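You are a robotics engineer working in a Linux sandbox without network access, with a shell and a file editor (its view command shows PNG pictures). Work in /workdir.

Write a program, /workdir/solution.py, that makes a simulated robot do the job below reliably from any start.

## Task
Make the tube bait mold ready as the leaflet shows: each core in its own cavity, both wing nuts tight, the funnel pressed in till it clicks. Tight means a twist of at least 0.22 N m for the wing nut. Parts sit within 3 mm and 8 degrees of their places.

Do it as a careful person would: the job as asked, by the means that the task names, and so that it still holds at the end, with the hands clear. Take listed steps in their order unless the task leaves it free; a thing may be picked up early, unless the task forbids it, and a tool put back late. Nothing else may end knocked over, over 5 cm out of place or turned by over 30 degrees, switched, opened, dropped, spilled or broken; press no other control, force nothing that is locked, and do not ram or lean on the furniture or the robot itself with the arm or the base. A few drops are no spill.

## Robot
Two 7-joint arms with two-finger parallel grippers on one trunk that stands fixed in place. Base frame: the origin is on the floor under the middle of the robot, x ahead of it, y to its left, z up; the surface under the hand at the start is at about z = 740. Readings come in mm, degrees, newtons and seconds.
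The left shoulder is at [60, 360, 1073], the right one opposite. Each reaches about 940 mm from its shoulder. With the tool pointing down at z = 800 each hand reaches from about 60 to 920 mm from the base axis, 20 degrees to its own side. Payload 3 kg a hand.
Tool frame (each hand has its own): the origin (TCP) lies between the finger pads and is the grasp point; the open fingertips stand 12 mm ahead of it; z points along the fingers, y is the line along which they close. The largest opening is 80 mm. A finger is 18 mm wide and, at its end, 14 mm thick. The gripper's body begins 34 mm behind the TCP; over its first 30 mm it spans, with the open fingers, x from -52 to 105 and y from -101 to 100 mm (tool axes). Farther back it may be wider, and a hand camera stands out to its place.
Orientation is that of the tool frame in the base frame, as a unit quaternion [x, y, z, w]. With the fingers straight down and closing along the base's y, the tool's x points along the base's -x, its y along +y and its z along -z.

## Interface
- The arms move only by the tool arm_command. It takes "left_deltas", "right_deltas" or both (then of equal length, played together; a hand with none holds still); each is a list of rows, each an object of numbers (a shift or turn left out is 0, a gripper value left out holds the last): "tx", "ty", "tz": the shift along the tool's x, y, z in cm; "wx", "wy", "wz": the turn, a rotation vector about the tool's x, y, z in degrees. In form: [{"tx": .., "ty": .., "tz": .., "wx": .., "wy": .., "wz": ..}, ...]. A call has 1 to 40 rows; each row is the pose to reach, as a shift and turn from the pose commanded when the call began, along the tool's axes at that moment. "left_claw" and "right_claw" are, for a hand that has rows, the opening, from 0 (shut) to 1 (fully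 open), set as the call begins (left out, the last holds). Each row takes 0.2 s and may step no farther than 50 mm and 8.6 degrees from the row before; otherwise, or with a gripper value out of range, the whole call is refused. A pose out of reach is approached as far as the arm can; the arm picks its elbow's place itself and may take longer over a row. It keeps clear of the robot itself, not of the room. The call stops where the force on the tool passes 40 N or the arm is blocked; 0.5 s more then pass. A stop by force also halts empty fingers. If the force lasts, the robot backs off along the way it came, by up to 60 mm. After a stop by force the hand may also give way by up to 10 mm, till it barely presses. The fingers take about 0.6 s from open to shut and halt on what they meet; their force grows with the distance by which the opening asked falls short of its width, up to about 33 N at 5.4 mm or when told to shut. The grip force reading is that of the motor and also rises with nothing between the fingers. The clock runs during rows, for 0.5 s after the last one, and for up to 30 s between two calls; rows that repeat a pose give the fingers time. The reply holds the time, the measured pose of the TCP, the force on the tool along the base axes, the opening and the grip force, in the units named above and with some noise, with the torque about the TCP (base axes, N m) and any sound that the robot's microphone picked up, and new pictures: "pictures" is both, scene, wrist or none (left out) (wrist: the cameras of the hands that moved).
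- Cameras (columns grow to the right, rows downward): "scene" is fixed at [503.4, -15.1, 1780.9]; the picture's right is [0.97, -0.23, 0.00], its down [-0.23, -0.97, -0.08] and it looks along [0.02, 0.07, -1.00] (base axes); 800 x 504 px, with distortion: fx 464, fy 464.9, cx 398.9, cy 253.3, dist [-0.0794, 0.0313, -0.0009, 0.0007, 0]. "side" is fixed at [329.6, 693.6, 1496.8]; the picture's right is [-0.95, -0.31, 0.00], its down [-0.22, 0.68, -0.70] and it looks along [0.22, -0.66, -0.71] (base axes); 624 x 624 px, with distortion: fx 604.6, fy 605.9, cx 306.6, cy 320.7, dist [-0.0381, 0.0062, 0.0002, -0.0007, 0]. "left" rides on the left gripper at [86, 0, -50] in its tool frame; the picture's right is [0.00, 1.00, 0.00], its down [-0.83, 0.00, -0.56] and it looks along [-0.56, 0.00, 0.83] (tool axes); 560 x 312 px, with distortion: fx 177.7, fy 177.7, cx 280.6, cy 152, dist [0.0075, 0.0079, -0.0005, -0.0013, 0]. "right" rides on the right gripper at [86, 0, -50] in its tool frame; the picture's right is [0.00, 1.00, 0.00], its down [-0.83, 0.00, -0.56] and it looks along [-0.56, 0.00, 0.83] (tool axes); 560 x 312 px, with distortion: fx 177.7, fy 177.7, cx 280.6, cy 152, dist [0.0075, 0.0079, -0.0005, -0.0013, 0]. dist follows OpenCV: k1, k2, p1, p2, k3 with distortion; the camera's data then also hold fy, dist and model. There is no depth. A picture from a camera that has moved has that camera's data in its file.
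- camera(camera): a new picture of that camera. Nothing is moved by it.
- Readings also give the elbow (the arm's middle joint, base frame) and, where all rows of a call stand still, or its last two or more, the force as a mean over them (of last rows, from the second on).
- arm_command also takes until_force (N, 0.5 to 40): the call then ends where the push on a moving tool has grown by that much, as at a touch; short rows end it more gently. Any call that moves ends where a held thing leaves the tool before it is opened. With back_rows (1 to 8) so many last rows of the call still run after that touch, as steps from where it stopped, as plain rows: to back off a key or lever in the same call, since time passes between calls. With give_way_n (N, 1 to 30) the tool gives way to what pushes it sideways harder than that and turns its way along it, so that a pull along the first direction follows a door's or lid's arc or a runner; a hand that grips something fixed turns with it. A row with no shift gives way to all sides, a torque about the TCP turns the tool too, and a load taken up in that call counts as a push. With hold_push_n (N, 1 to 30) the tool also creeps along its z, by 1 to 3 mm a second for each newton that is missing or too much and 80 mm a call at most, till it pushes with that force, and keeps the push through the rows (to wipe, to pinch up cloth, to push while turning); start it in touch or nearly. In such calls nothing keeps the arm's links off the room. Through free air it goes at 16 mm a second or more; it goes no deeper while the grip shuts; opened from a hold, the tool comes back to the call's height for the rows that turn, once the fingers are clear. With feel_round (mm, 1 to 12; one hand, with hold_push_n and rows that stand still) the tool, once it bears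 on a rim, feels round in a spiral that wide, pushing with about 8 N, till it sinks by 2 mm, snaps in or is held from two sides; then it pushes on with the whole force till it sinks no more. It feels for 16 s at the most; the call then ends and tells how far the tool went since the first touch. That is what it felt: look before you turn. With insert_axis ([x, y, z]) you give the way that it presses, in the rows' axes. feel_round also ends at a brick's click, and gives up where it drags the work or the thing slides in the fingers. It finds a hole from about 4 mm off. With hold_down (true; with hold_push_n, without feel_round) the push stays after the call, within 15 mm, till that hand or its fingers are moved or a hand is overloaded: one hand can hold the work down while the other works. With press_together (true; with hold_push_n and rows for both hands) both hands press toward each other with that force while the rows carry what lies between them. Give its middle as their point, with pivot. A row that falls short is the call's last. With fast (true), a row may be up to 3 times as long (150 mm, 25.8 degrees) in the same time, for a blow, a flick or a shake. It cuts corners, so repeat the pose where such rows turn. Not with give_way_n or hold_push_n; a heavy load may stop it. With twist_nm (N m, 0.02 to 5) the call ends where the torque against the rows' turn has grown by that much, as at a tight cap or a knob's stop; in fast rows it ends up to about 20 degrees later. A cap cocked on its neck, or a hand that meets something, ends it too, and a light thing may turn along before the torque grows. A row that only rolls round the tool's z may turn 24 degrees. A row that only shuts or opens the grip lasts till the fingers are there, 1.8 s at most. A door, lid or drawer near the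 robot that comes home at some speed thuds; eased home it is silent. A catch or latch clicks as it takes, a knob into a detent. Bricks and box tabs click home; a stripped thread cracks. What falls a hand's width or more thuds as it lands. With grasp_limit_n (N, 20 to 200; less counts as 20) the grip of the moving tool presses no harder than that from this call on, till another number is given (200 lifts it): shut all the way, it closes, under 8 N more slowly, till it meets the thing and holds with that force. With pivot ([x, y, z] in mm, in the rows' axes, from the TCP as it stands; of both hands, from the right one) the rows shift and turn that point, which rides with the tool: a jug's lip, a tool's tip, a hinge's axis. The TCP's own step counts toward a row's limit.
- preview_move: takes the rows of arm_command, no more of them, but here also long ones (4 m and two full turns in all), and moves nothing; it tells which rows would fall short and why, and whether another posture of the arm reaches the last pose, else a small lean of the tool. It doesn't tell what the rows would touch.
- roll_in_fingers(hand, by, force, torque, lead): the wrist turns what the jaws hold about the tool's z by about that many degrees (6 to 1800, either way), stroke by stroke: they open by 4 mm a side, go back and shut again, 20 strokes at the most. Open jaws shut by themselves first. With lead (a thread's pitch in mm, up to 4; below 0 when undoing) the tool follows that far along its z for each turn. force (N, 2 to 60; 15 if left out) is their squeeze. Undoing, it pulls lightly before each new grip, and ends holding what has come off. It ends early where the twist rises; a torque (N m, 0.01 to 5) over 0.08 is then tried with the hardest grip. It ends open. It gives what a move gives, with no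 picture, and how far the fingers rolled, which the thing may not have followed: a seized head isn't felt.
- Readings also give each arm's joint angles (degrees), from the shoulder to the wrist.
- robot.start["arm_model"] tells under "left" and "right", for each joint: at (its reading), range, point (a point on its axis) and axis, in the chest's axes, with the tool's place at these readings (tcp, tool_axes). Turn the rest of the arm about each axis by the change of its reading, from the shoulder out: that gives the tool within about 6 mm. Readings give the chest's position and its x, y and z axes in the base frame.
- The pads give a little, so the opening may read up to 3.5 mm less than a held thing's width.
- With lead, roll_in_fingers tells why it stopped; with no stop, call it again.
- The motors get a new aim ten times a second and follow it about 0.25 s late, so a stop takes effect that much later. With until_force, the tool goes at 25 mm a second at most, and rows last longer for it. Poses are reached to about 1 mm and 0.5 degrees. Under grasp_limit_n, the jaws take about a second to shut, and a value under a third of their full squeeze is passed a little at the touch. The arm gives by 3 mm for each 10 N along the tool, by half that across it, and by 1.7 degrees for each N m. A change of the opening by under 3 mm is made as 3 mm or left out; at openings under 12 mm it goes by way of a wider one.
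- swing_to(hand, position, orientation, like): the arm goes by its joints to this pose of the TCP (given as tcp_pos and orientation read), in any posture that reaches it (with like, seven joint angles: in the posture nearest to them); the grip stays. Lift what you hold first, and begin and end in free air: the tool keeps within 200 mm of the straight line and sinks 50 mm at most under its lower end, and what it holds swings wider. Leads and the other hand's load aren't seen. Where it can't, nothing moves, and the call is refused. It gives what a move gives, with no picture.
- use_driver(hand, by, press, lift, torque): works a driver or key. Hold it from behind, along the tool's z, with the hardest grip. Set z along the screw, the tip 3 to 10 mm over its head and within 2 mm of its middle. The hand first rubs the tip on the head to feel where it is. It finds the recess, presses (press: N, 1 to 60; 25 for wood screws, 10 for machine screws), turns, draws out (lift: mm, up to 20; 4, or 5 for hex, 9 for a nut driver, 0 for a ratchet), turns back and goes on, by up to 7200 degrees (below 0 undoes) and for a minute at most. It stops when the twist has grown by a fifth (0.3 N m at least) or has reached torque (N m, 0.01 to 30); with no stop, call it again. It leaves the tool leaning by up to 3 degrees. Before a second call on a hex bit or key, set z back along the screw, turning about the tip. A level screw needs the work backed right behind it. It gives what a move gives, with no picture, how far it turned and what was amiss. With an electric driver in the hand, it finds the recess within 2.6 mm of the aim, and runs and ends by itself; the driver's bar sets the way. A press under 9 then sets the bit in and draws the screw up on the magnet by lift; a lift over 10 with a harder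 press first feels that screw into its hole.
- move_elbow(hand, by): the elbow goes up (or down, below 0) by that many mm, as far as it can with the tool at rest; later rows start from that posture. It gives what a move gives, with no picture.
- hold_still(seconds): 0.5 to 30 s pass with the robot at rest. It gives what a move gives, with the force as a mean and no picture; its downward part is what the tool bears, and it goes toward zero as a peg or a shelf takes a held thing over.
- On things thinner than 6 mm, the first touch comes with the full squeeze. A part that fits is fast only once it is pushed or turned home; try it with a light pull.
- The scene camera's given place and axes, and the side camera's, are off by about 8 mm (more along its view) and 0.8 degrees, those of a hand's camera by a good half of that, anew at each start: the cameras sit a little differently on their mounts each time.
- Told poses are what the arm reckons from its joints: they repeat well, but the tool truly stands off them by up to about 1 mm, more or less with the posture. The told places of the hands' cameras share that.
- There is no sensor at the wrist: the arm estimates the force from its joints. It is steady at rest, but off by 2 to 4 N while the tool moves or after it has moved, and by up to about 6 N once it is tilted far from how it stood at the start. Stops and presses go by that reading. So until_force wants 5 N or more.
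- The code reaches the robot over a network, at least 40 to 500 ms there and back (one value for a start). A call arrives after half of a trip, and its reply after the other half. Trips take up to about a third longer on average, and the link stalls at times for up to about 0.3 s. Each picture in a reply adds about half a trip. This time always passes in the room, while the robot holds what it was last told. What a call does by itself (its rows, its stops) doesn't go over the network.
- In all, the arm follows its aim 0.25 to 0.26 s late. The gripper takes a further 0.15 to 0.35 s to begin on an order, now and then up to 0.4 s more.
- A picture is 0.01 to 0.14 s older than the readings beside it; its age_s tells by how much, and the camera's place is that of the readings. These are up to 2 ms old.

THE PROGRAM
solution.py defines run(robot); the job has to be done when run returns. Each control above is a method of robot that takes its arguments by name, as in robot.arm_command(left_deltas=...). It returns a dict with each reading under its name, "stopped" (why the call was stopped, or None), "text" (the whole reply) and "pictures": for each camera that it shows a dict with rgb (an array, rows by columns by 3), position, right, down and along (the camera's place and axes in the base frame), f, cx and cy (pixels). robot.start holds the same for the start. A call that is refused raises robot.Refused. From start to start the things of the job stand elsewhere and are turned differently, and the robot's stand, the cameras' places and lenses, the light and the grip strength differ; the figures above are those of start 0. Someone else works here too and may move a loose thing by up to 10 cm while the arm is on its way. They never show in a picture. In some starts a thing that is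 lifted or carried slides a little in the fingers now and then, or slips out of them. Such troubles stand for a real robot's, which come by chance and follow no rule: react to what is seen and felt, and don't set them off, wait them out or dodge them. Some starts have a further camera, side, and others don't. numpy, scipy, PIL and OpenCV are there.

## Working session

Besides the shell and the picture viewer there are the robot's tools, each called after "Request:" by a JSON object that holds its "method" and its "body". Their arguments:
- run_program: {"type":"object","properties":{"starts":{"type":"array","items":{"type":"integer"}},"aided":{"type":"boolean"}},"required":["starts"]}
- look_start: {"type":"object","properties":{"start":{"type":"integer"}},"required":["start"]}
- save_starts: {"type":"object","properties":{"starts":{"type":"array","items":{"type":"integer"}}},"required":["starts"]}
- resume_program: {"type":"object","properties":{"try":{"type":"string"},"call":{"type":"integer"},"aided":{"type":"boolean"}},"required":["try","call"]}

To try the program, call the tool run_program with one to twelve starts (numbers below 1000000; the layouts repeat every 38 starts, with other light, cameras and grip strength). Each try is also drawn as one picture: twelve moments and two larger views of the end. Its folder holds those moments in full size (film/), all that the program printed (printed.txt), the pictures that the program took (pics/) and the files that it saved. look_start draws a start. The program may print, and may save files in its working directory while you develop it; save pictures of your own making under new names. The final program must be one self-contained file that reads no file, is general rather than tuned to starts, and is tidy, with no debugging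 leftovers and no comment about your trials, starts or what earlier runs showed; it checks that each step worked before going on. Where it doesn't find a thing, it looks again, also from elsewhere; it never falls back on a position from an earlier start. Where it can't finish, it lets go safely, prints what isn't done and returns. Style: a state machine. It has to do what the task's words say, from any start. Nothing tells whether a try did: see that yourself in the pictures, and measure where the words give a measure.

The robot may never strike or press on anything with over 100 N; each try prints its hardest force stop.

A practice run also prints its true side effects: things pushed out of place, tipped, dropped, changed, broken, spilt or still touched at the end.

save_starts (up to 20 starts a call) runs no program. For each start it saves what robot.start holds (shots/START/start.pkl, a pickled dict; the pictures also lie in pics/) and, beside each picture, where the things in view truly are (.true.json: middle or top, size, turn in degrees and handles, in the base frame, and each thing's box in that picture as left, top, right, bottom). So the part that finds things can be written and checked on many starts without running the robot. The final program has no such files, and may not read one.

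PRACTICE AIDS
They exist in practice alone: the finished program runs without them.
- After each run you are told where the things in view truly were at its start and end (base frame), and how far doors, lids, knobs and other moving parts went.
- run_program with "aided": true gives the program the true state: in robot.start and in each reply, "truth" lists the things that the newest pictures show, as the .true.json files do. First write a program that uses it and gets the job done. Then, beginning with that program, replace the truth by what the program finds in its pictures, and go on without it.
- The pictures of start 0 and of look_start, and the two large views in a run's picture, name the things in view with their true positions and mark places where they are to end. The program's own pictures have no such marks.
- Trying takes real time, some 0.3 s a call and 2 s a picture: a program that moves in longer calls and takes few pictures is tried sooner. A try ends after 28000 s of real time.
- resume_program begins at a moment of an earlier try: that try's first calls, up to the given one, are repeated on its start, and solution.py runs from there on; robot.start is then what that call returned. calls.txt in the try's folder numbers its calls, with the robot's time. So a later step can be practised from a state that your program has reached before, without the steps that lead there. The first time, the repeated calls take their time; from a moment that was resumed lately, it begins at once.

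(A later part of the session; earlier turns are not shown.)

```bash
cd /workdir && cat src/80_job*
```

```text
# ---------------------------------------------------------------- the job

THREAD = 7.0
TIGHT = 0.45
SETBACKS = 12


class Setback(Exception):
    """A step did not turn out as it should."""


def require(condition, otherwise):
    if not condition:
        raise Setback(otherwise)


@dataclass(eq=False)
class Task:
    """A thing to be put in. seat is in the mold's frame; from rim above it on, the thing is in its hole."""
    name: str
    kind: Kind
    seat: np.ndarray
    rim: float
    sitting: Thing = None
    fastened: bool = False
    moves: int = 0
    setbacks: int = 0

    @property
    def done(self):
        return self.sitting is not None and (self.fastened or self.kind not in (NUT, FUNNEL))

    @cached_property
    def showing(self):
        """Its kind, cut down to what sticks out of the mold."""
        return self.kind if self.kind in (LID, NUT) else replace(self.kind, shape=self.kind.shape.above(self.rim))

    def sighted(self, mold, views):
        """The thing as the views show it in its seat, or None if they do not."""
        kind, seat = self.showing, mold @ self.seat
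        guesses = seat[None]
        if kind is NUT:
            guesses = np.vstack([raised(seat, -depth) @ spins(24)[:12] for depth in (0, THREAD / 2, THREAD)])
        guess = max(guesses, key=lambda where: judge(kind, where, views).score)
        seen = judge(kind, refine(kind.shape, guess, views, (1, 1, 1.5, 2, 2, 5), pose(kind.centre(guess))), views)
        off, tilt = np.linalg.norm(seen.centre - kind.centre(guess)), angle_between(seen.pose[:3, 2], Z)
        if self.kind is PIN and shows_through(seen, MOLD.shape, mold, views) > 0.45:
            return None
        return seen if seen.quality > kind.plain and off < 2.5 and tilt < (1.5 if kind is LID else 8) else None


def leaflet_steps():
    tasks = [Task(kind.name, kind, pose((*pocket, PLATE - 8)), 8) for kind, pocket in zip(CORES, POCKETS)]
    orders = 'first', 'second'
    tasks += [Task(f'{order} dowel pin', PIN, pose((*hole, PLATE - 11)), 11) for order, hole in zip(orders, DOWELS)]
    tasks += [Task(LID.name, LID, pose(PLATE * Z), 28)]
    tasks += [Task(f'{order} wing nut', NUT, pose((*stud, LID_TOP + THREAD)), 5) for order, stud in zip(orders, STUDS)]
    return tasks + [Task(FUNNEL.name, FUNNEL, pose((*SPRUE, LID_TOP - 9)), 9)]


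class State(Enum):
    EXPLORE = auto()
    SURVEY = auto()
    CALIBRATE = auto()
    FIND = auto()
    CHOOSE = auto()
    INSPECT = auto()
    PICK = auto()
    CARRY = auto()
    SET_DOWN = auto()
    SEAT = auto()
    CHECK = auto()
    TIGHTEN = auto()
    PRESS = auto()
    REVIEW = auto()
    RECOVER = auto()
    LEAVE = auto()
    END = auto()


class Job:
    """The state machine. Each state is the method of its name, which returns the next state or raises Setback."""

    def __init__(self, robot):
        self.robot, self.rng = robot, np.random.default_rng(0)
        self.arms = [Arm(robot, 'left'), Arm(robot, 'right')]
        self.tasks = leaflet_steps()
        self.task = self.tasks[0]
        self.area = self.leaflet = self.mold = self.rack = None
        self.views, self.loose, self.doubted = [], [], []
        self.thing = self.plan = self.held = self.lost_at = None
        self.reviewed = False

    def run(self):
        state = State.EXPLORE
        while state is not State.END:
            try:
                state = getattr(self, state.name.lower())()
            except (Setback, self.robot.Refused) as setback:
                print(f'{self.task.name}: {setback}')
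                self.task.setbacks += 1
                state = State.RECOVER if self.task.setbacks < SETBACKS + 4 else State.END
        undone = [task.name for task in self.tasks if not task.done]
        print(f'Not done: {", ".join(undone)}.' if undone else 'The mold is ready.')

    # ------------------------------------------------------------ what is known

    @property
    def unrest(self):
        """How much to vary the ways of looking and grasping: the more, the more has gone wrong."""
        return min(self.task.setbacks, 3)

    def sticking_out(self):
        """The things that sit in the mold and are not part of its shape."""
        return [task.sitting for task in self.tasks
                if task.sitting and (self.mold.kind is MOLD or task.kind in (NUT, FUNNEL))]

    def things(self, *without):
        things = [self.leaflet, self.mold, self.rack] + self.loose + self.sticking_out()
        return [thing for thing in things if thing and thing not in without]

    def room(self, *without):
        lid_astray = self.task.kind is LID and self.lost_at is not None
        return Room(self.things(*without), TABLE + 105 * lid_astray)

    def floor(self, without=None):
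        """A chart of the flat tops on which a thing may lie."""
        slabs = [thing for thing in self.things(without) if thing.kind in (LID, RACK)]
        return heights(self.mold.solids[:2] + [thing.solids[0] for thing in slabs])

    def within(self, reach):
        """The chart's cells on the table that lie so near to a shoulder."""
        places = chart_places()
        return self.area * (np.min([np.linalg.norm(places - arm.chain.shoulder[:2], axis=2) for arm in self.arms], 0) < reach)

    def planner(self, *without):
        task = next(task for task in [self.task] + self.tasks if task.kind is self.thing.kind)
        return Planner(task.kind, self.arms, self.room(self.thing, *without), self.area, self.mold.pose @ task.seat, self.rng)

    def replan(self, favourite=None):
        """Plans the next move of the thing in view. Nothing is seated before its turn."""
        early = self.thing.kind is not self.task.kind or self.task.kind is LID and not self.reviewed
        self.plan = self.planner().plan(self.thing.pose, favourite, 0.7 * self.unrest, int(early), not self.task.moves)

    def hindrance(self):
        """A loose thing that had better be moved first, as it leaves no way or only a poor one to take this one."""
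        if self.plan and not (self.plan.grasp.loose and self.plan.cost > POOR_COST):
            return None
        for other in sorted(self.loose, key=lambda other: math.dist(other.centre, self.thing.centre))[1:4]:
            if math.dist(other.centre, self.thing.centre) < 140 + other.kind.radius:
                plan = self.planner(other).plan(self.thing.pose)
                if plan and not (self.plan and plan.grasp.loose and plan.cost > self.plan.cost - 1.5):
                    return other
        return None

    def doubt(self, condition, otherwise):
        """As require; a match at this place then counts for less in later searches."""
        if not condition:
            self.doubted.append(self.thing)
        require(condition, otherwise)

    def sight_mold(self, views, before=()):
        """The mold's pose as the arm in use sees it in these views, past the solids before it."""
        hidden = list(before) + [solid for thing in self.sticking_out() for solid in thing.solids]
        return refine(self.mold.kind.shape, self.arm.mold, [view.without(hidden) for view in views],
                      (0.7, 0.7, 0.5, 0.1, 0.1, 0.2), reaches=(3, 2, 2))

    def holding(self):
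        if self.held is None:
            return False
        grasp = self.plan.grasp
        return self.arm.opening > 3 if grasp.loose else abs(self.arm.opening + 0.6 - grasp.width) < 2.5

    # ------------------------------------------------------------ getting about

    def use(self, arm):
        """Gets the other arm out of this one's way."""
        if arm is not self.arm:
            self.park()
            self.arm = arm

    def nearest_arm(self, thing):
        return min(self.arms, key=lambda arm: math.dist(arm.chain.shoulder, thing.centre))

    def park(self):
        self.travel(self.arm.park)
        if self.arm.swivel > 8:
            self.arm.swing_to_park()

    def travel(self, goal, opening=WIDE):
        arm = self.arm
        if arm.swivel > 80 and self.held is None and goal is not arm.park:
            self.park()
        if arm.swivel > 25:
            arm.raise_elbow()
        if self.held is None:
            route = self.room().route(arm, arm.pose, goal, opening)
        else:
            route = self.room(self.thing).route(arm, arm.pose, goal, arm.opening, Thing(self.thing.kind, self.held))
        require(route, 'there is no way for the arm')
        if self.held is None and abs(arm.opening - opening) > 3:
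            arm.grip(opening)
        arrived = arm.follow(route)
        require(self.held is None or self.holding(), 'it has slipped')
        require(arrived, 'the arm did not get there')

    def let_go(self, opening):
        """Opens the fingers and rises till they could open fully."""
        arm = self.arm
        arm.grip(min(opening, WIDE))
        self.held = None
        height = max(BACK_OFF, self.room().depth(arm.pose[None], 0, WIDE)[0] + 8)
        require(arm.slide(backed_off(arm.pose, height), 6), 'the hand did not come clear')

    def look_round(self, target, distance, count, pitch=0, yaw=None):
        """Views of a target from so many different sides."""
        arm, room, views = self.arm, self.room(), []
        poses, costs = room.viewpoints(arm, target, distance, pitch)
        yaws = arm.chain.yaw_of(poses)
        costs += self.rng.uniform(0, 0.3 * self.unrest, len(costs))
        for _ in range(count):
            turning = np.abs(yaws - arm.chain.yaw_of(arm.pose)) / 250 if yaw is None else np.abs(yaws - yaw) / 60
            order = np.argsort(costs + turning)[:8]
            best = next((k for k in order if np.isfinite(costs[k]) and room.route(arm, arm.pose, poses[k], WIDE)), None)
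            if best is not None:
                self.travel(poses[best])
                views.append(arm.look())
                costs += 4 * np.clip(1 - np.abs(wrap(yaws - yaws[best])) / 80, 0, None)
        return views

    def look_at_mold(self, count):
        views = self.look_round(spot(self.mold.pose, PLATE * Z), 145, count)
        require(views, 'the mold is out of reach')
        return views

    def look_again(self):
        """Views from just where the arm took its first ones, in which what has come since stands out."""
        arm, room, views = self.arm, self.room(), []
        for first in arm.first_views:
            if room.depth(first.tool[None], WIDE, WIDE) < -5 and room.route(arm, arm.pose, first.tool, WIDE):
                self.travel(first.tool)
                views.append(arm.look())
                views[-1].earlier = first
        return views

    # ------------------------------------------------------------ states: finding

    def explore(self):
        """Looks over the table from high up for its extent and for the leaflet, which the arms have to avoid."""
        views = []
        self.use(self.arms[1])
        for arm in self.arms:
            self.use(arm)
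            ahead, own = 60 * (self.task.setbacks % 3), []
            for inward, yaw in (0, -30), (210, -10), (420, 0):
                self.travel(pose(arm.park[:3, 3] + (ahead + 40, -inward * arm.outward, 0), tool_axes(yaw * arm.outward)))
                own.append(arm.look())
            arm.camera.learn_table(own)
            views += own
        mosaic = Mosaic(views, TABLE + 8)
        self.area = table_area(mosaic)
        require(self.area.any(), 'the table is not in sight')
        leaflet = find_leaflet(mosaic, self.area)
        require(leaflet.quality > CLEAR, 'the leaflet is not in sight')
        self.leaflet = leaflet
        return State.SURVEY

    def survey(self):
        """Takes pictures of all the table within reach, each time from somewhat other places.

        A pin is hard to tell from the mold, so every other search for one repeats the first pictures.
        """
        places = chart_places()[self.within(900) > 0]
        targets = grid(*[spaced(low + 100, high - 100, 250) for low, high in zip(places.min(0), places.max(0))], (TABLE,))
        targets[:, :2] += self.rng.uniform(-20, 20, (len(targets), 2)) * self.unrest
        targets = targets[self.room().leaflet_gap(targets) > 0]
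        middle, self.views = np.clip(np.median(targets[:, 1]), -100, 100), []
        repeat = self.task.kind is PIN and self.task.setbacks % 2
        for arm in sorted(self.arms, key=lambda arm: arm is not self.arm):
            self.use(arm)
            own = [target for target in targets if (target[1] > middle) == (arm.outward > 0)]
            views = self.look_again() if repeat else [view for target in own for view in self.look_round(target, 280, 1, 18, 0)]
            if arm.mold is None:
                require(views, 'the table is out of reach')
                arm.camera.learn_mount(views)
            self.views += views
        if any(arm.mold is None for arm in self.arms):
            return State.CALIBRATE
        if not repeat:
            self.use(self.nearest_arm(self.mold))
            self.views += self.look_at_mold(3)
        return State.FIND

    def calibrate(self):
        """Finds the mold, and with it how each hand's camera really sits."""
        mosaic = Mosaic(self.views, TABLE + 8)
        self.area = table_area(mosaic)
        mold = find_slab(MOLD, mosaic, self.area, [self.leaflet])
        require(mold.quality > FAINT, 'the mold is not in sight')
        self.mold = mold
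        for arm in sorted(self.arms, key=lambda arm: arm is not self.arm):
            self.use(arm)
            close = self.look_at_mold(4)
            where = locate_resting(self.mold, TABLE, close).pose
            where[2, 3] = TABLE
            views = close + [view for view in self.views if view.camera is arm.camera]
            where = refine(MOLD.shape, where, views, (5, 5, 0.02, 0.2, 0.2, 2), None, (6, 4, 3, 2, 2), [arm.camera])
            require(judge(MOLD, where, close).quality > CLEAR, 'the mold is not where it seemed to be')
            arm.mold = self.mold.pose = where
            self.views += close
        self.leaflet.pose = refine(LEAFLET.shape, self.leaflet.pose, self.views, (8, 8, 1, 0.1, 0.1, 2))
        return State.FIND

    def find(self):
        """Finds the loose things in the survey's pictures."""
        fixed = [self.leaflet, self.mold]
        close = best_views([view for view in self.views if view.camera is self.arm.camera], self.mold.centre, 3)
        for task in self.tasks:
            if task.moves and not task.sitting:
                self.note_seated(task, task.sighted(self.sight_mold(close), close))
        wanted = [task.kind for task in self.tasks if not task.sitting]
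        mosaic = Mosaic(self.views, TABLE + 8)
        rack = find_slab(RACK, mosaic, self.area, fixed)
        self.rack = rack if rack.quality > CLEAR else self.rack
        lids = [find_lid(mosaic, self.area, fixed + [self.rack] * bool(self.rack))] if LID in wanted else []
        self.loose = [lid for lid in lids if lid.quality > FAINT]
        floor = self.floor()
        area = cv2.erode(self.within(960), disc(8)) * (heights([carry(self.leaflet.pose, LEAFLET_STAND)]) <= TABLE)
        del mosaic
        mosaic = Mosaic(self.views, floor + 9)
        for kind in filter(wanted.count, CORES + [FUNNEL, NUT, PIN]):
            known = self.things(self.mold, self.rack) if kind in CORES else self.things()
            matches = list(find_parts(kind, wanted.count(kind) + (14 if kind is PIN else 3), mosaic, area, floor, known))
            for match in sorted(matches, key=self.likelihood, reverse=True):
                same = [other for other in self.loose if other.kind is kind]
                if (match.quality > FAINT and len(same) < wanted.count(kind)
                        and all(math.dist(other.centre, match.centre) > 12 for other in same)):
                    self.loose.append(match)
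        if self.task.sitting or any(thing.kind is self.task.kind for thing in self.loose):
            self.lost_at = None
        early = [thing for thing in self.loose if thing.kind in CORES + [PIN]]
        for arm in self.arms:
            arm.first_views = arm.first_views or [view.wiped(early) for view in self.views if view.camera is arm.camera]
        return State.CHOOSE

    def likelihood(self, match):
        """A match counts for less where one has proved false, and far from where the thing was lost."""
        doubts = sum(other.kind is match.kind and math.dist(other.centre, match.centre) < 12 for other in self.doubted)
        away = 0 if self.lost_at is None else min(math.dist(match.centre, self.lost_at), 300)
        return match.quality - 0.15 * doubts - away / 2000

    def choose(self):
        """Takes up the first step of the leaflet that is not done, and plans its next move."""
        task = next((task for task in self.tasks if not task.done), None)
        if task is None:
            return State.LEAVE if self.reviewed else State.REVIEW
        self.task = task
        if task.sitting:
            return State.TIGHTEN if task.kind is NUT else State.PRESS
        seat = spot(self.mold.pose, task.seat[:3, 3])
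        things = [thing for thing in self.loose if thing.kind is task.kind]
        require(things, 'it is not in sight')
        if self.thing not in things:
            self.thing = min(things, key=lambda thing: math.dist(thing.centre, seat) - 1000 * min(thing.quality, SURE))
        if task.kind is LID and not self.reviewed and self.thing.centre[2] < TABLE + 12:
            return State.REVIEW
        self.replan()
        hindrance = self.hindrance()
        if hindrance:
            self.thing = hindrance
            self.replan()
        return State.INSPECT

    def inspect(self):
        """Looks at the thing from close by with the arm that is to take it, and plans with what that shows."""
        thing = self.thing
        self.use(self.plan.arm if self.plan else self.nearest_arm(thing))
        views = self.look_round(thing.centre, 125 + thing.kind.radius / 2, 2 + (self.task.setbacks > 1))
        self.doubt(views, 'there is no place to look at it from')
        views = [view.besides(self.things(thing)) for view in views] if thing.kind is PIN else views
        seen = locate_again(thing, self.floor(thing), views)
        self.doubt(seen.quality > CLEAR, 'it is not where it was seen')
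        thing.pose = seen.pose
        self.replan(self.arm)
        self.doubt(self.plan, 'there is no way to take it')
        return State.PICK if self.plan.arm is self.arm else State.INSPECT

    # ------------------------------------------------------------ states: handling

    def pick(self):
        """Makes sure from just above that the thing is still there, and takes it."""
        arm, thing, grasp = self.arm, self.thing, self.plan.grasp
        self.task.moves += 1
        require(self.task.moves < 7 + 3 * self.task.setbacks, 'it has been moved often and is no nearer to its seat')
        self.travel(backed_off(self.plan.pick, BACK_OFF), grasp.width + GAPE)
        views = [arm.look()]
        seen = refine(thing.kind.shape, thing.pose, views, (1, 1, 0.3, 0.3, 0.3, 1.5), pose(thing.centre))
        self.doubt(judge(thing.kind, seen, views).quality > FAINT, 'it is no longer where it was')
        pick = seen @ inverse(thing.pose) @ self.plan.pick
        arm.lower(backed_off(pick, np.append(np.arange(BACK_OFF - 3, 7, -2.5), np.linspace(6, 0, 5))), 8)
        require(arm.pose[2, 3] - pick[2, 3] < 2.5, 'the fingers met something on their way down')
        if lies_flat(thing.kind, seen) and not grasp.loose or carry(pick, finger_points(0, 0))[:, 2].min() < TABLE + 2.2:
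            arm.lower(backed_off(arm.pose, -np.arange(0.7, 6, 0.7)), 5)
        arm.grip(0)
        self.held = inverse(arm.pose) @ pick @ inverse(grasp.tool)
        self.held[1, 3] = inverse(grasp.tool)[1, 3]
        self.doubt(self.holding(), 'the fingers did not get hold of it as planned')
        return State.CARRY

    def carry(self):
        """Brings the thing over its seat, or over the place where it is to be put down."""
        plan, grasp = self.plan, inverse(self.held)
        if plan.seats:
            self.travel(raised(self.arm.mold @ inverse(self.mold.pose) @ plan.goal @ grasp, self.task.rim + 9))
        else:
            self.travel(raised(set_down_poses(self.thing.kind, plan.goal, grasp) @ grasp, 16))
        return State.SEAT if plan.seats else State.SET_DOWN

    def set_down(self):
        """Lowers the thing onto the table, to take it again in a better way."""
        self.arm.lower(raised(self.arm.pose, -np.arange(1.25, 21, 1.25)), 6)
        self.thing.pose = self.plan.goal
        self.let_go(self.arm.opening + GAPE)
        return State.CHOOSE if self.task.setbacks < SETBACKS else State.LEAVE

    def seat(self):
        """Lines the held thing up with its hole by sight, lowers it, and feels it in if it bears on the rim."""
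        arm, task = self.arm, self.task
        for each in self.arms:
            each.clicked = False
        for spiral in (3,) if task.kind is LID else (3, 5):
            view = arm.look()
            require(self.holding(), 'it has slipped')
            held = locate_held(task.kind, view.tool @ self.held, view)
            self.held = inverse(view.tool) @ held.pose
            goal = self.sight_mold([view], held.solids) @ inverse(self.mold.pose) @ self.plan.goal @ inverse(self.held)
            arm.slide(raised(goal, task.rim + 7), 3)
            arm.lower(raised(goal, np.arange(task.rim + 6, -4, -1.25)), 8)
            if arm.pose[2, 3] - goal[2, 3] > 1.5 and self.holding():
                arm.feel_in(spiral, 14)
            require(self.holding(), 'it has slipped')
            if arm.pose[2, 3] - goal[2, 3] < min(task.rim - 2, 4):
                self.let_go(arm.opening + GAPE)
                return State.CHECK
            arm.slide(raised(arm.pose, goal[2, 3] + task.rim + 9 - arm.pose[2, 3]), 3)
        raise Setback('it does not go in')

    def sight_seated(self):
        """The thing in its seat, as seen from where the hand is or else from two sides."""
        seen = self.task.sighted(self.arm.mold, [self.arm.look()])
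        if not seen:
            views = self.look_round(spot(self.mold.pose, self.task.seat[:3, 3] + 15 * Z), 130, 2)
            seen = self.task.sighted(self.arm.mold, views)
        return seen

    def check(self):
        """Looks whether the thing sits in its place."""
        seen = self.sight_seated()
        require(seen, 'it does not sit in its place')
        self.loose.remove(self.thing)
        self.note_seated(self.task, seen)
        return State.CHOOSE

    def note_seated(self, task, seen):
        task.sitting = seen
        if seen and seen.kind is LID:
            self.mold.kind, self.reviewed = CLOSED_MOLD, False

    def tighten(self):
        """Runs the wing nut down by half turns, holding it by its hub, till it is tight."""
        task, opening = self.task, 50
        hub = task.seat[:3, 3] + (18 - THREAD) * Z
        room, place = self.room(task.sitting), spot(self.mold.pose, hub)
        self.use(min(self.arms, key=lambda arm: (arm is not self.arm) + room.strain(
            arm, pose(place, tool_axes(arm.chain.middle_yaw(place) + np.arange(-90, 91, 30))), opening).max()))
        arm = self.arm
        last = arm.chain.middle_yaw(place) - 85
        first = last + 15 + (heading(task.sitting.pose) - last - 15) % 180
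        self.travel(pose(place + BACK_OFF * Z, tool_axes(first)), opening)
        views = [arm.look()]
        mold = self.sight_mold(views)
        task.sitting = task.sighted(mold, views)
        require(task.sitting, 'it is not on its stud')
        place, first = spot(mold, hub), first + wrap(2 * (heading(task.sitting.pose) - first)) / 2
        arm.slide(pose(place + BACK_OFF * Z, tool_axes(first)), 3)
        arm.lower(raised(pose(place, tool_axes(first)), np.linspace(BACK_OFF, 0, 16)), 8)
        require(arm.pose[2, 3] - place[2] < 2.5, 'the fingers met something on their way down')
        for _ in range(20):
            arm.grip(0)
            require(13 < arm.opening < 20, 'the fingers did not get hold of its hub')
            if not arm.roll(last, 8, 1.6, twist_nm=0.4) and self.draw_tight(opening):
                self.let_go(opening)
                task.sitting = self.sight_seated()
                require(task.sitting, 'it is not on its stud')
                task.fastened = True
                return State.CHOOSE
            arm.grip(opening)
            yaw = arm.chain.yaw_of(arm.pose)
            if yaw < last + 20:
                arm.slide(pose(place + 5 * Z, arm.pose[:3, :3]), 7)
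                require(arm.roll(yaw + 180, 18), 'the fingers met something')
            arm.slide(pose(place, tool_axes(arm.chain.yaw_of(arm.pose))), 3)
        raise Setback('it does not get tight')

    def draw_tight(self, opening):
        """Turns the nut on in small steps; whether it then bears the full twist at rest."""
        arm = self.arm
        arm.grip(opening)
        slack = arm.twist()
        arm.grip(0)
        for _ in range(10):
            arm.roll(arm.chain.yaw_of(arm.pose) - 6, 6)
            if arm.twist() - slack > TIGHT:
                return True
        return False

    def press(self):
        """Presses the funnel down with the shut fingertips till it clicks."""
        arm, task = self.arm, self.task
        mouth = task.seat[:3, 3] + FUNNEL.shape.corners[:, 2].max() * Z
        yaw, pitch = grid(range(-180, 180, 15), (-20, -10, 0, 10, 20)).T
        poses = pose(spot(arm.mold, mouth), tool_axes(yaw, pitch)) @ pose(np.outer(9 * np.sign(pitch), X) - 12 * Z)
        grasps = [Grasp(pose(), 0, abs(lean) / 10) for lean in pitch]
        costs = awkwardness(self.room(task.sitting), arm, poses, grasps)
        costs += np.abs(arm.chain.yaw_of(poses) - arm.chain.yaw_of(arm.pose)) / 250
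        require(np.isfinite(costs.min()), 'its mouth is out of reach')
        touch = poses[costs.argmin()]
        self.travel(raised(touch, 12), 0)
        for force in (28, 33, 38):
            arm.slide(raised(touch, 4), 3)
            arm.lower(raised(touch, np.arange(3, -24, -0.8)), force)
            if any(arm.clicked for arm in self.arms):
                break
        self.let_go(0)
        require(any(arm.clicked for arm in self.arms), 'it does not click')
        task.fastened = True
        return State.CHOOSE

    def review(self):
        """Before the mold is closed, and at the end: looks whether all still sits in its place."""
        views = self.look_at_mold(2)
        mold = self.sight_mold(views)
        for task in [task for task in self.tasks if task.sitting in self.sticking_out()]:
            seen = task.sighted(mold, views) or task.sighted(mold, self.look_round(task.sitting.centre, 130, 2))
            task.sitting = seen
            if not seen or task.kind is NUT and seen.pose[2, 3] > (mold @ task.seat)[2, 3] - THREAD / 2:
                task.fastened = False
                raise Setback(f'the {task.name} is not in its place')
        self.reviewed = True
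        return State.CHOOSE

    # ------------------------------------------------------------ states: trouble and the end

    def recover(self):
        """Puts down what is still held and gets clear; then looks at everything anew, or gives up."""
        arm, self.reviewed = self.arm, False
        if self.held is not None:
            arm.grip(0)
        if self.held is not None and arm.opening > 3 and arm.pose[2, 3] > self.plan.pick[2, 3] + 8:
            plan = replace(self.plan, seats=False)
            self.plan = self.planner().shift(plan.pick @ inverse(plan.grasp.tool), [plan])
            if self.plan:
                self.plan.grasp = replace(plan.grasp, loose=True)
                return State.CARRY
            self.plan = plan
            arm.lower(raised(arm.pose, -np.arange(1.5, 120, 1.5)), 6)
        try:
            dropped = self.held is not None
            self.let_go(arm.opening + GAPE * (arm.read('grasp_force') > 5))
            if dropped:
                self.lost_at = arm.pose[:3, 3]
            self.park()
        except Setback:
            require(arm.slide(raised(arm.pose, max(TABLE + 140 - arm.pose[2, 3], 0)), 8), 'the hand is stuck')
            arm.swing_to_park()
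        if self.task.setbacks >= SETBACKS:
            return State.LEAVE
        return State.SURVEY if self.leaflet else State.EXPLORE

    def leave(self):
        """Takes the hands clear of the work."""
        self.park()
        return State.END


def run(robot):
    Job(robot).run()
```

```bash
cd /workdir && cat src/10_geometry.py src/20_parts.py
```

```text
"""Makes the tube bait mold ready: cores, dowel pins, upper half, wing nuts, funnel.

Lengths are in mm and angles in degrees. A pose is a 4 x 4 matrix in the base frame.
"""
import copy
import itertools
import math
from dataclasses import dataclass, replace
from enum import Enum, auto
from functools import cached_property, lru_cache

import cv2
import numpy as np
from scipy.spatial import ConvexHull
from scipy.spatial.transform import Rotation

TABLE = 740.0
X, Y, Z = np.eye(3)


# ---------------------------------------------------------------- geometry

def unit(v):
    return v / np.maximum(np.linalg.norm(v, axis=-1, keepdims=True), 1e-9)


def wrap(angle):
    return (angle + 180) % 360 - 180


def turn(vector):
    """Rotation matrices of rotation vectors."""
    vector = np.array(vector, float)
    matrices = Rotation.from_rotvec(vector.reshape(-1, 3), degrees=True).as_matrix()
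    return matrices.reshape(vector.shape + (3,))


def turn_vector(matrix):
    """Rotation vectors of rotation matrices."""
    vectors = Rotation.from_matrix(np.array(matrix).reshape(-1, 3, 3)).as_rotvec(degrees=True)
    return vectors.reshape(matrix.shape[:-1])


def pose(position=(0, 0, 0), axes=np.eye(3)):
    position, axes = np.asarray(position, float), np.asarray(axes, float)
    result = np.zeros(np.broadcast_shapes(position.shape[:-1], axes.shape[:-2]) + (4, 4))
    result[..., :3, :3], result[..., :3, 3], result[..., 3, 3] = axes, position, 1
    return result


def flat_pose(x, y, z, yaw):
    return pose((x, y, z), turn(yaw * Z))


def raised(where, height):
    return pose(np.multiply.outer(height, Z)) @ where


def inverse(where):
    return np.linalg.inv(where)


def carry(where, points):
    """Points given in a frame, as seen from outside it."""
    return points @ np.swapaxes(where[..., :3, :3], -1, -2) + where[..., None, :3, 3]


def spot(where, point):
    return where[..., :3, :3] @ np.asarray(point, float) + where[..., :3, 3]


def angle_between(a, b):
    return np.degrees(np.arccos(np.clip(np.sum(unit(a) * unit(b), -1), -1, 1)))


def heading(where):
    return np.degrees(np.arctan2(where[..., 1, 0], where[..., 0, 0]))


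def spins(count):
    """Evenly spaced turns about z."""
    return pose(axes=turn(np.outer(np.arange(count) * 360 / count, Z)))


def grid(*axes):
    return np.stack(np.meshgrid(*axes, indexing='ij'), -1).reshape(-1, len(axes)).astype(float)


# ---------------------------------------------------------------- shapes

def box(xs, ys, zs):
    return grid(xs, ys, zs)


def circle(x, y, z, radius, sides=24):
    angles = np.arange(sides) * 2 * np.pi / sides
    return np.column_stack([x + radius * np.cos(angles), y + radius * np.sin(angles), np.full(sides, z)])


def square(x, y, z, side):
    return np.array([(x, y, z)]) + side / 2 * np.array([(-1, -1, 0), (1, -1, 0), (1, 1, 0), (-1, 1, 0)])


def lathe(profile, x=0, y=0):
    """The corners of a turned body from its (radius, height) pairs."""
    return np.vstack([circle(x, y, z, radius) for radius, z in profile])


class Shape:
    """A thing as convex solids, each (corners, paint), with the rims of holes in level faces."""

    def __init__(self, solids, rims=(), step=1.5):
        self.solids = [(corners[ConvexHull(corners).vertices], paint) for corners, paint in solids]
        self.corners, self.rims = np.vstack([corners for corners, _ in self.solids]), list(rims)
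        self.planes = []
        edges = []
        for index, (corners, _) in enumerate(self.solids):
            hull = ConvexHull(corners)
            self.planes.append(np.unique(hull.equations.round(4), axis=0))
            normals = hull.equations[:, :3]
            for face, k in itertools.product(range(len(normals)), range(3)):
                other = hull.neighbors[face, k]
                if other > face and normals[face] @ normals[other] < 0.9999:
                    start, end = corners[np.delete(hull.simplices[face], k)]
                    edges.append((start, end, normals[face], normals[other], index))
        for rim in rims:
            edges += [(start, end, Z, Z, -1) for start, end in zip(rim, np.roll(rim, 1, 0))]
        samples = []
        for start, end, left, right, index in edges:
            count = max(1, round(np.linalg.norm(end - start) / step))
            samples += [(start + (end - start) * (k + 0.5) / count, (end - start) / count, left, right, index)
                        for k in range(count)]
        self.points, self.spans, self.lefts, self.rights, self.owners = map(np.array, zip(*samples))
        self.sharp = (np.sum(self.lefts * self.rights, 1) < 0.7) | (self.owners < 0)
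        self.paints = np.array([paint for _, paint in self.solids] + [''])[self.owners]

    def above(self, level):
        """What shows of it when it is sunk so deep."""
        return Shape([(np.maximum(corners, (-np.inf, -np.inf, level)), paint)
                      for corners, paint in self.solids if corners[:, 2].max() > level + 1], self.rims, 1)

    def outline(self, eye):
        """The edge points that an eye in this shape's frame sees, and which of them bound a solid."""
        rays = eye - self.points
        left, right = np.sum(self.lefts * rays, 1) > 0, np.sum(self.rights * rays, 1) > 0
        seen = np.flatnonzero((left != right) | (left & self.sharp))
        for index, planes in enumerate(self.planes):
            start = self.points[seen] @ planes[:, :3].T + planes[:, 3] + 0.2
            rate = rays[seen] @ planes[:, :3].T
            crossing = -start / np.where(np.abs(rate) < 1e-9, 1e-9, rate)
            enters = np.where(rate < -1e-9, crossing, 0).max(1).clip(0)
            leaves = np.where(rate < -1e-9, 1, crossing).min(1)
            seen = seen[(enters >= leaves) | (self.owners[seen] == index)]
        return seen, (left != right)[seen]


# ---------------------------------------------------------------- the things of the job

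PLATE = 28.0
LID_TOP = PLATE + 16
POCKETS = [(u, -30.9) for u in (-42, -14, 14, 42)]
DOWELS = [(-68, 30), (68, 30)]
STUDS = [(-68, -6), (68, -6)]
SPRUE = (0, 34)


def lid_parts(foot):
    knob = lathe([(8, 16), (11, 30), (11, 41), (9.5, 44.5), (6.5, 46)]) + foot * Z
    top = foot + 16
    rims = [circle(*hole, top, 5.3) for hole in DOWELS] + [circle(*hole, top, 4.4) for hole in STUDS]
    rims += [circle(*SPRUE, top, 5)] + [square(*pocket, top, 17.6) for pocket in POCKETS]
    return knob, rims


def lid_shape():
    knob, rims = lid_parts(0)
    return Shape([(box((-80, 80), (-45, 45), (0, 16)), ''), (knob, 'knob')], rims, 2.5)


def mold_shape(closed):
    top = LID_TOP if closed else PLATE
    solids = [(box((-80, 80), (-45, 45), (12, top)), ''), (box((-94, 94), (-57, 57), (0, 12)), '')]
    solids += [(lathe([(3.8, top), (3.8, 55.2)], *stud), '') for stud in STUDS]
    for side in (1, -1):
        solids += [(box((94 * side, 116 * side), (-12, 12), (0, 3)), ''), (lathe([(4.5, 3), (4.5, 5.5)], 106 * side), '')]
    if closed:
        knob, rims = lid_parts(PLATE)
        return Shape(solids + [(knob, 'knob')], rims, 2.5)
    rims = [circle(*hole, PLATE, 5.1) for hole in DOWELS] + [square(*pocket, PLATE, 16.6) for pocket in POCKETS]
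    return Shape(solids, rims + [box((-45, 45), (31.4, 36.6), (PLATE,))[[0, 1, 3, 2]]], 2.5)


def core_shape(paint, length, radius):
    rod = lathe([(radius, 7.7), (radius, length - 10), (1, length - 8)])[:, [0, 2, 1]] + 8 * Z
    return Shape([(box((-7.7, 7.7), (-7.7, 7.7), (0, 22.7)), paint), (rod, '')])


def nut_shape():
    outline = (7.5, 0.5), (20, 12), (19.2, 20), (16.8, 22), (11, 21.8), (5.5, 11.3)
    wing = np.array([(x, y, z) for x, z in outline for y in (-2.1, 2.1)])
    return Shape([(lathe([(7.9, 0), (7.9, 12)]), 'brass'), (wing, 'brass'), (wing * (-1, 1, 1), 'brass')], step=1)


PIN_SHAPE = Shape([(lathe([(3.8, 0), (4.6, 0.7), (4.9, 2), (4.9, 23.7), (4.6, 25), (3.8, 25.7)]), 'odd')],
                  [circle(0, 0, 25.7, 4.1)])
FUNNEL_SHAPE = Shape([(lathe([(3.2, 0), (3.5, 10)]), 'copper'), (lathe([(8, 10), (12.6, 25), (12.9, 34)]), 'copper')])
RACK_SHAPE = Shape([(box((-75, 75), (-22, 22), (0, 16)), 'wood')], step=4)
LEAFLET_SHAPE = Shape([(np.array([(x, y + back, z) for x in (-210, 210) for y, z in ((0, 0), (134, 265))
                                  for back in (0, 1)]), 'paper')], step=8)
PADS_SHAPE = Shape([(box((-8.5, 8.8), (side * 40, side * 49.1), (-5.2, 9.9)), '') for side in (1, -1)], step=1)

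GAPE = 14.0
ON_PAD = (0, 5.5), (0, 8), (2.5, 7), (-2.5, 7), (4, 8), (-4, 8), (5.5, 9.5), (-5.5, 9.5)


@dataclass(frozen=True)
class Rest:
    """A way to lie on a level surface.

    tip is the turn from upright, period the yaw after which it looks the same, moves how often it
    has to be turned over before it can be seated, and roll how far it may rock about its own axis.
    """
    tip: tuple
    period: float
    moves: int = 0
    roll: float = 0


@dataclass(frozen=True)
class Grip:
    """A line along which the fingers may close on a thing, and up to what lean that serves to seat it."""
    heading: float
    height: float
    width: float
    seats_up_to: float = -1
    cost: float = 0


@dataclass(eq=False)
class Grasp:
    """The tool's pose in the thing's frame."""
    tool: np.ndarray
    width: float
    cost: float
    seats: bool = False
    loose: bool = False


@dataclass(eq=False)
class Kind:
    """A sort of thing. Its frame has z up as it sits in the mold, and its foot at the origin.

    middle is the height of a point in its body, symmetry the number of turns about z that leave it
    the same, settles the tilt from which it falls back to rest, and plain the quality of a match
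    from which on it is taken to be there.
    """
    name: str
    shape: Shape
    paint: str
    middle: float
    rests: list
    grips: list = ()
    symmetry: int = 1
    settles: float = 0
    plain: float = 0.42

    def resting(self, rest, x, y, z, yaw):
        """Its pose with the middle over (x, y) on a surface at height z."""
        tipped = pose(axes=turn(rest.tip)) @ pose(-self.middle * Z)
        return flat_pose(x, y, z - carry(tipped, self.shape.corners)[:, 2].min(), yaw) @ tipped

    def centre(self, where):
        return spot(where, self.middle * Z)

    @cached_property
    def radius(self):
        return np.linalg.norm(self.shape.corners - self.middle * Z, axis=1).max()

    @cached_property
    def blob(self):
        """The paint by which it stands out, and the middle of what has that paint."""
        corners = np.vstack([corners for corners, paint in self.shape.solids if paint])
        return max(paint for _, paint in self.shape.solids), (corners.min(0) + corners.max(0)) / 2

    @cached_property
    def attitudes(self):
        """Turns that cover, some 20 degrees apart, all the ways in which it may lie or lean."""
        tilts = range(0, {LID: 41, PIN: 101}.get(self, 181), 20)
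        tips = [tilt * spin[:3, 0] for tilt in tilts for spin in spins(max(1, round(18 * math.sin(math.radians(tilt)))))]
        return [turn(tip) @ turn(yaw * Z) for tip in tips for yaw in np.arange(0, 360 / self.symmetry, 20)]

    @cached_property
    def skin(self):
        return box_faces(self.shape.corners.min(0), self.shape.corners.max(0), 12)

    @cached_property
    def twins(self):
        turns = spins(self.symmetry)
        return np.vstack([turns, pose(2 * self.middle * Z, turn(180 * X)) @ turns]) if self is PIN else turns

    @cached_property
    def grasps(self):
        """Every grasp by one of its grips that meets it nowhere else."""
        found, sides = [], (1,) if self.symmetry % 2 == 0 else (1, -1)
        for grip, side, lean, (x, z) in itertools.product(self.grips, sides, range(-175, 181, 5), ON_PAD):
            closing = side * turn(grip.heading * Z)[:, 0]
            pointing = turn(lean * closing) @ -Z
            axes = np.column_stack([np.cross(closing, pointing), closing, pointing])
            tool = pose(grip.height * Z - axes @ (x, 0, z), axes)
            px, py, pz = carry(inverse(tool), self.shape.points).T
            if not np.any((np.abs(px) < 10.5) & (np.abs(py) > grip.width / 2 + 1) & (pz < 13.3) | (pz < -31)):
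                cost = ((z - ON_PAD[0][1]) / 4) ** 2
                seats = abs(lean) <= grip.seats_up_to and (not cost or abs(lean) > 30)
                found.append(Grasp(tool, grip.width, grip.cost + cost, seats))
        return found

    def loose_grasps(self, where):
        """Grasps from all round. They only serve to shift the thing, as it may turn in the closing fingers.

        Those cost least in which the pads meet it well inside their edges, at places that face each other.
        """
        found, middle, points = [], self.centre(where), carry(where, self.shape.points)
        levels = np.unique(np.maximum(middle[2] - (11, 8, 5, 2), points[:, 2].min() + 1.2))
        aside, level = grid(range(-15, 16, 3), levels - middle[2]).T
        for yaw, pitch in grid(range(0, 360, 10), (-32, -24, -12, 0, 12, 24, 32, 38, 42, 46)):
            axes = tool_axes(yaw, pitch)
            tips = np.outer(aside, turn(yaw * Z)[:, 0]) + np.outer(level + 9 * abs(math.sin(math.radians(pitch))), Z)
            origins, local = tips @ axes - 12 * Z, (points - middle) @ axes
            inset = np.minimum(9 - np.abs(local[:, 0] - origins[:, [0]]), 12 - local[:, 2] + origins[:, [2]])
            for origin, inside, near in zip(origins, inset > 2, inset > -2.5):
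                if inside.sum() < 10 or local[:, 2].min() - origin[2] < -31:
                    continue
                met, low, high = local[inside], local[near, 1].min(), local[near, 1].max()
                ends = np.array([met[side * met[:, 1] > np.max(side * met[:, 1]) - 0.8].mean(0) for side in (-1, 1)])
                span = ends[1, 1] - ends[0, 1]
                skew = np.linalg.norm((ends[1] - ends[0])[::2]) / max(span, 1)
                cost = (span / 50 + 5 * skew + max(high - low - span - 1, 0) / 1.5 + np.linalg.norm(ends.mean(0)[::2]) / 8
                        + np.linalg.norm(np.clip(ends - origin, (-9, 0, 5), (9, 0, 12)) - 5 * Z, axis=1).max() / 8)
                if 7 < span and high - low < 50 and cost < 6:
                    tool = inverse(where) @ pose(middle + axes @ (origin + (low + high) / 2 * Y), axes)
                    found.append(Grasp(tool, 2 * round((high - low) / 2), cost, loose=True))
        return found


UPRIGHT = (0, 0, 0)
CORE_RESTS = [Rest(UPRIGHT, 360), Rest((0, 90, 0), 360, 1), Rest((0, -90, 0), 360, 1), Rest((90, 0, 0), 360, 1),
              Rest((0, 180, 0), 360, 2)]
CORES = [Kind(f'{paint} core', core_shape(paint, length, radius), paint, 11.5, CORE_RESTS,
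              [Grip(90, 19.7, 16, 25), Grip(0, 14, 16)], 1, 10, 0.56)
         for paint, length, radius in (('red', 40, 2), ('yellow', 45, 2.4), ('green', 50, 2.8), ('blue', 55, 3))]
PIN = Kind('dowel pin', PIN_SHAPE, 'odd', 12.85, [Rest(UPRIGHT, 0), Rest((90, 0, 0), 180, 1)],
           [Grip(0, 21, 10, 35)], 24, 8, 0.4)
LID = Kind('upper half', lid_shape(), 'grey', 8, [Rest(UPRIGHT, 360)],
           [Grip(0, 31, 22, 15), Grip(90, 31, 22, 15, 0.7), Grip(45, 31, 22, 15, 1), Grip(135, 31, 22, 15, 1)], plain=0.52)
NUT = Kind('wing nut', nut_shape(), 'brass', 10,
           [Rest(UPRIGHT, 180), Rest((90, 0, 0), 360, 1, 12), Rest((120, 0, 0), 360, 2), Rest((180, 0, 0), 180, 2)],
           [Grip(90, 8.5, 15, 0), Grip(0, 14.3, 39)], 2, 10, 0.35)
FUNNEL = Kind('funnel', FUNNEL_SHAPE, 'copper', 21,
              [Rest((73, 0, 0), 360), Rest(UPRIGHT, 0, -1), Rest((180, 0, 0), 0, 1)],
              [Grip(0, 27, 25.5, 40)], 24, 20, 0.5)
MOLD = Kind('lower half', mold_shape(False), 'grey', 14, [Rest(UPRIGHT, 360)])
CLOSED_MOLD = Kind('closed mold', mold_shape(True), 'grey', 14, [Rest(UPRIGHT, 360)])
RACK = Kind('rack', RACK_SHAPE, 'wood', 8, [Rest(UPRIGHT, 180)])
LEAFLET = Kind('leaflet', LEAFLET_SHAPE, 'paper', 0, [Rest(UPRIGHT, 360)])

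# Each paint is a stretch of tints, log(red / green) and log(blue / green) less the table's, and a width.
PAINTS = {
    'table': ((0, -0.05), (0.01, 0.11), 0.07),
    'grey': ((0.11, 0.28), (0.23, 0.1), 0.09),
    'red': ((0.7, 0.1), (1.5, -0.08), 0.2),
    'yellow': ((0.22, -0.75), (0.36, -2.2), 0.17),
    'green': ((-0.2, -0.12), (-0.9, -0.9), 0.13),
    'blue': ((-0.1, 0.52), (-0.35, 1.0), 0.18),
    'brass': ((0.22, -0.22), (0.45, -0.85), 0.17),
    'wood': ((0.32, 0), (0.47, -0.33), 0.09),
    'knob': ((0.38, 0.08), (0.6, -0.25), 0.1),
    'copper': ((0.58, -0.15), (0.9, -0.5), 0.2),
}
```

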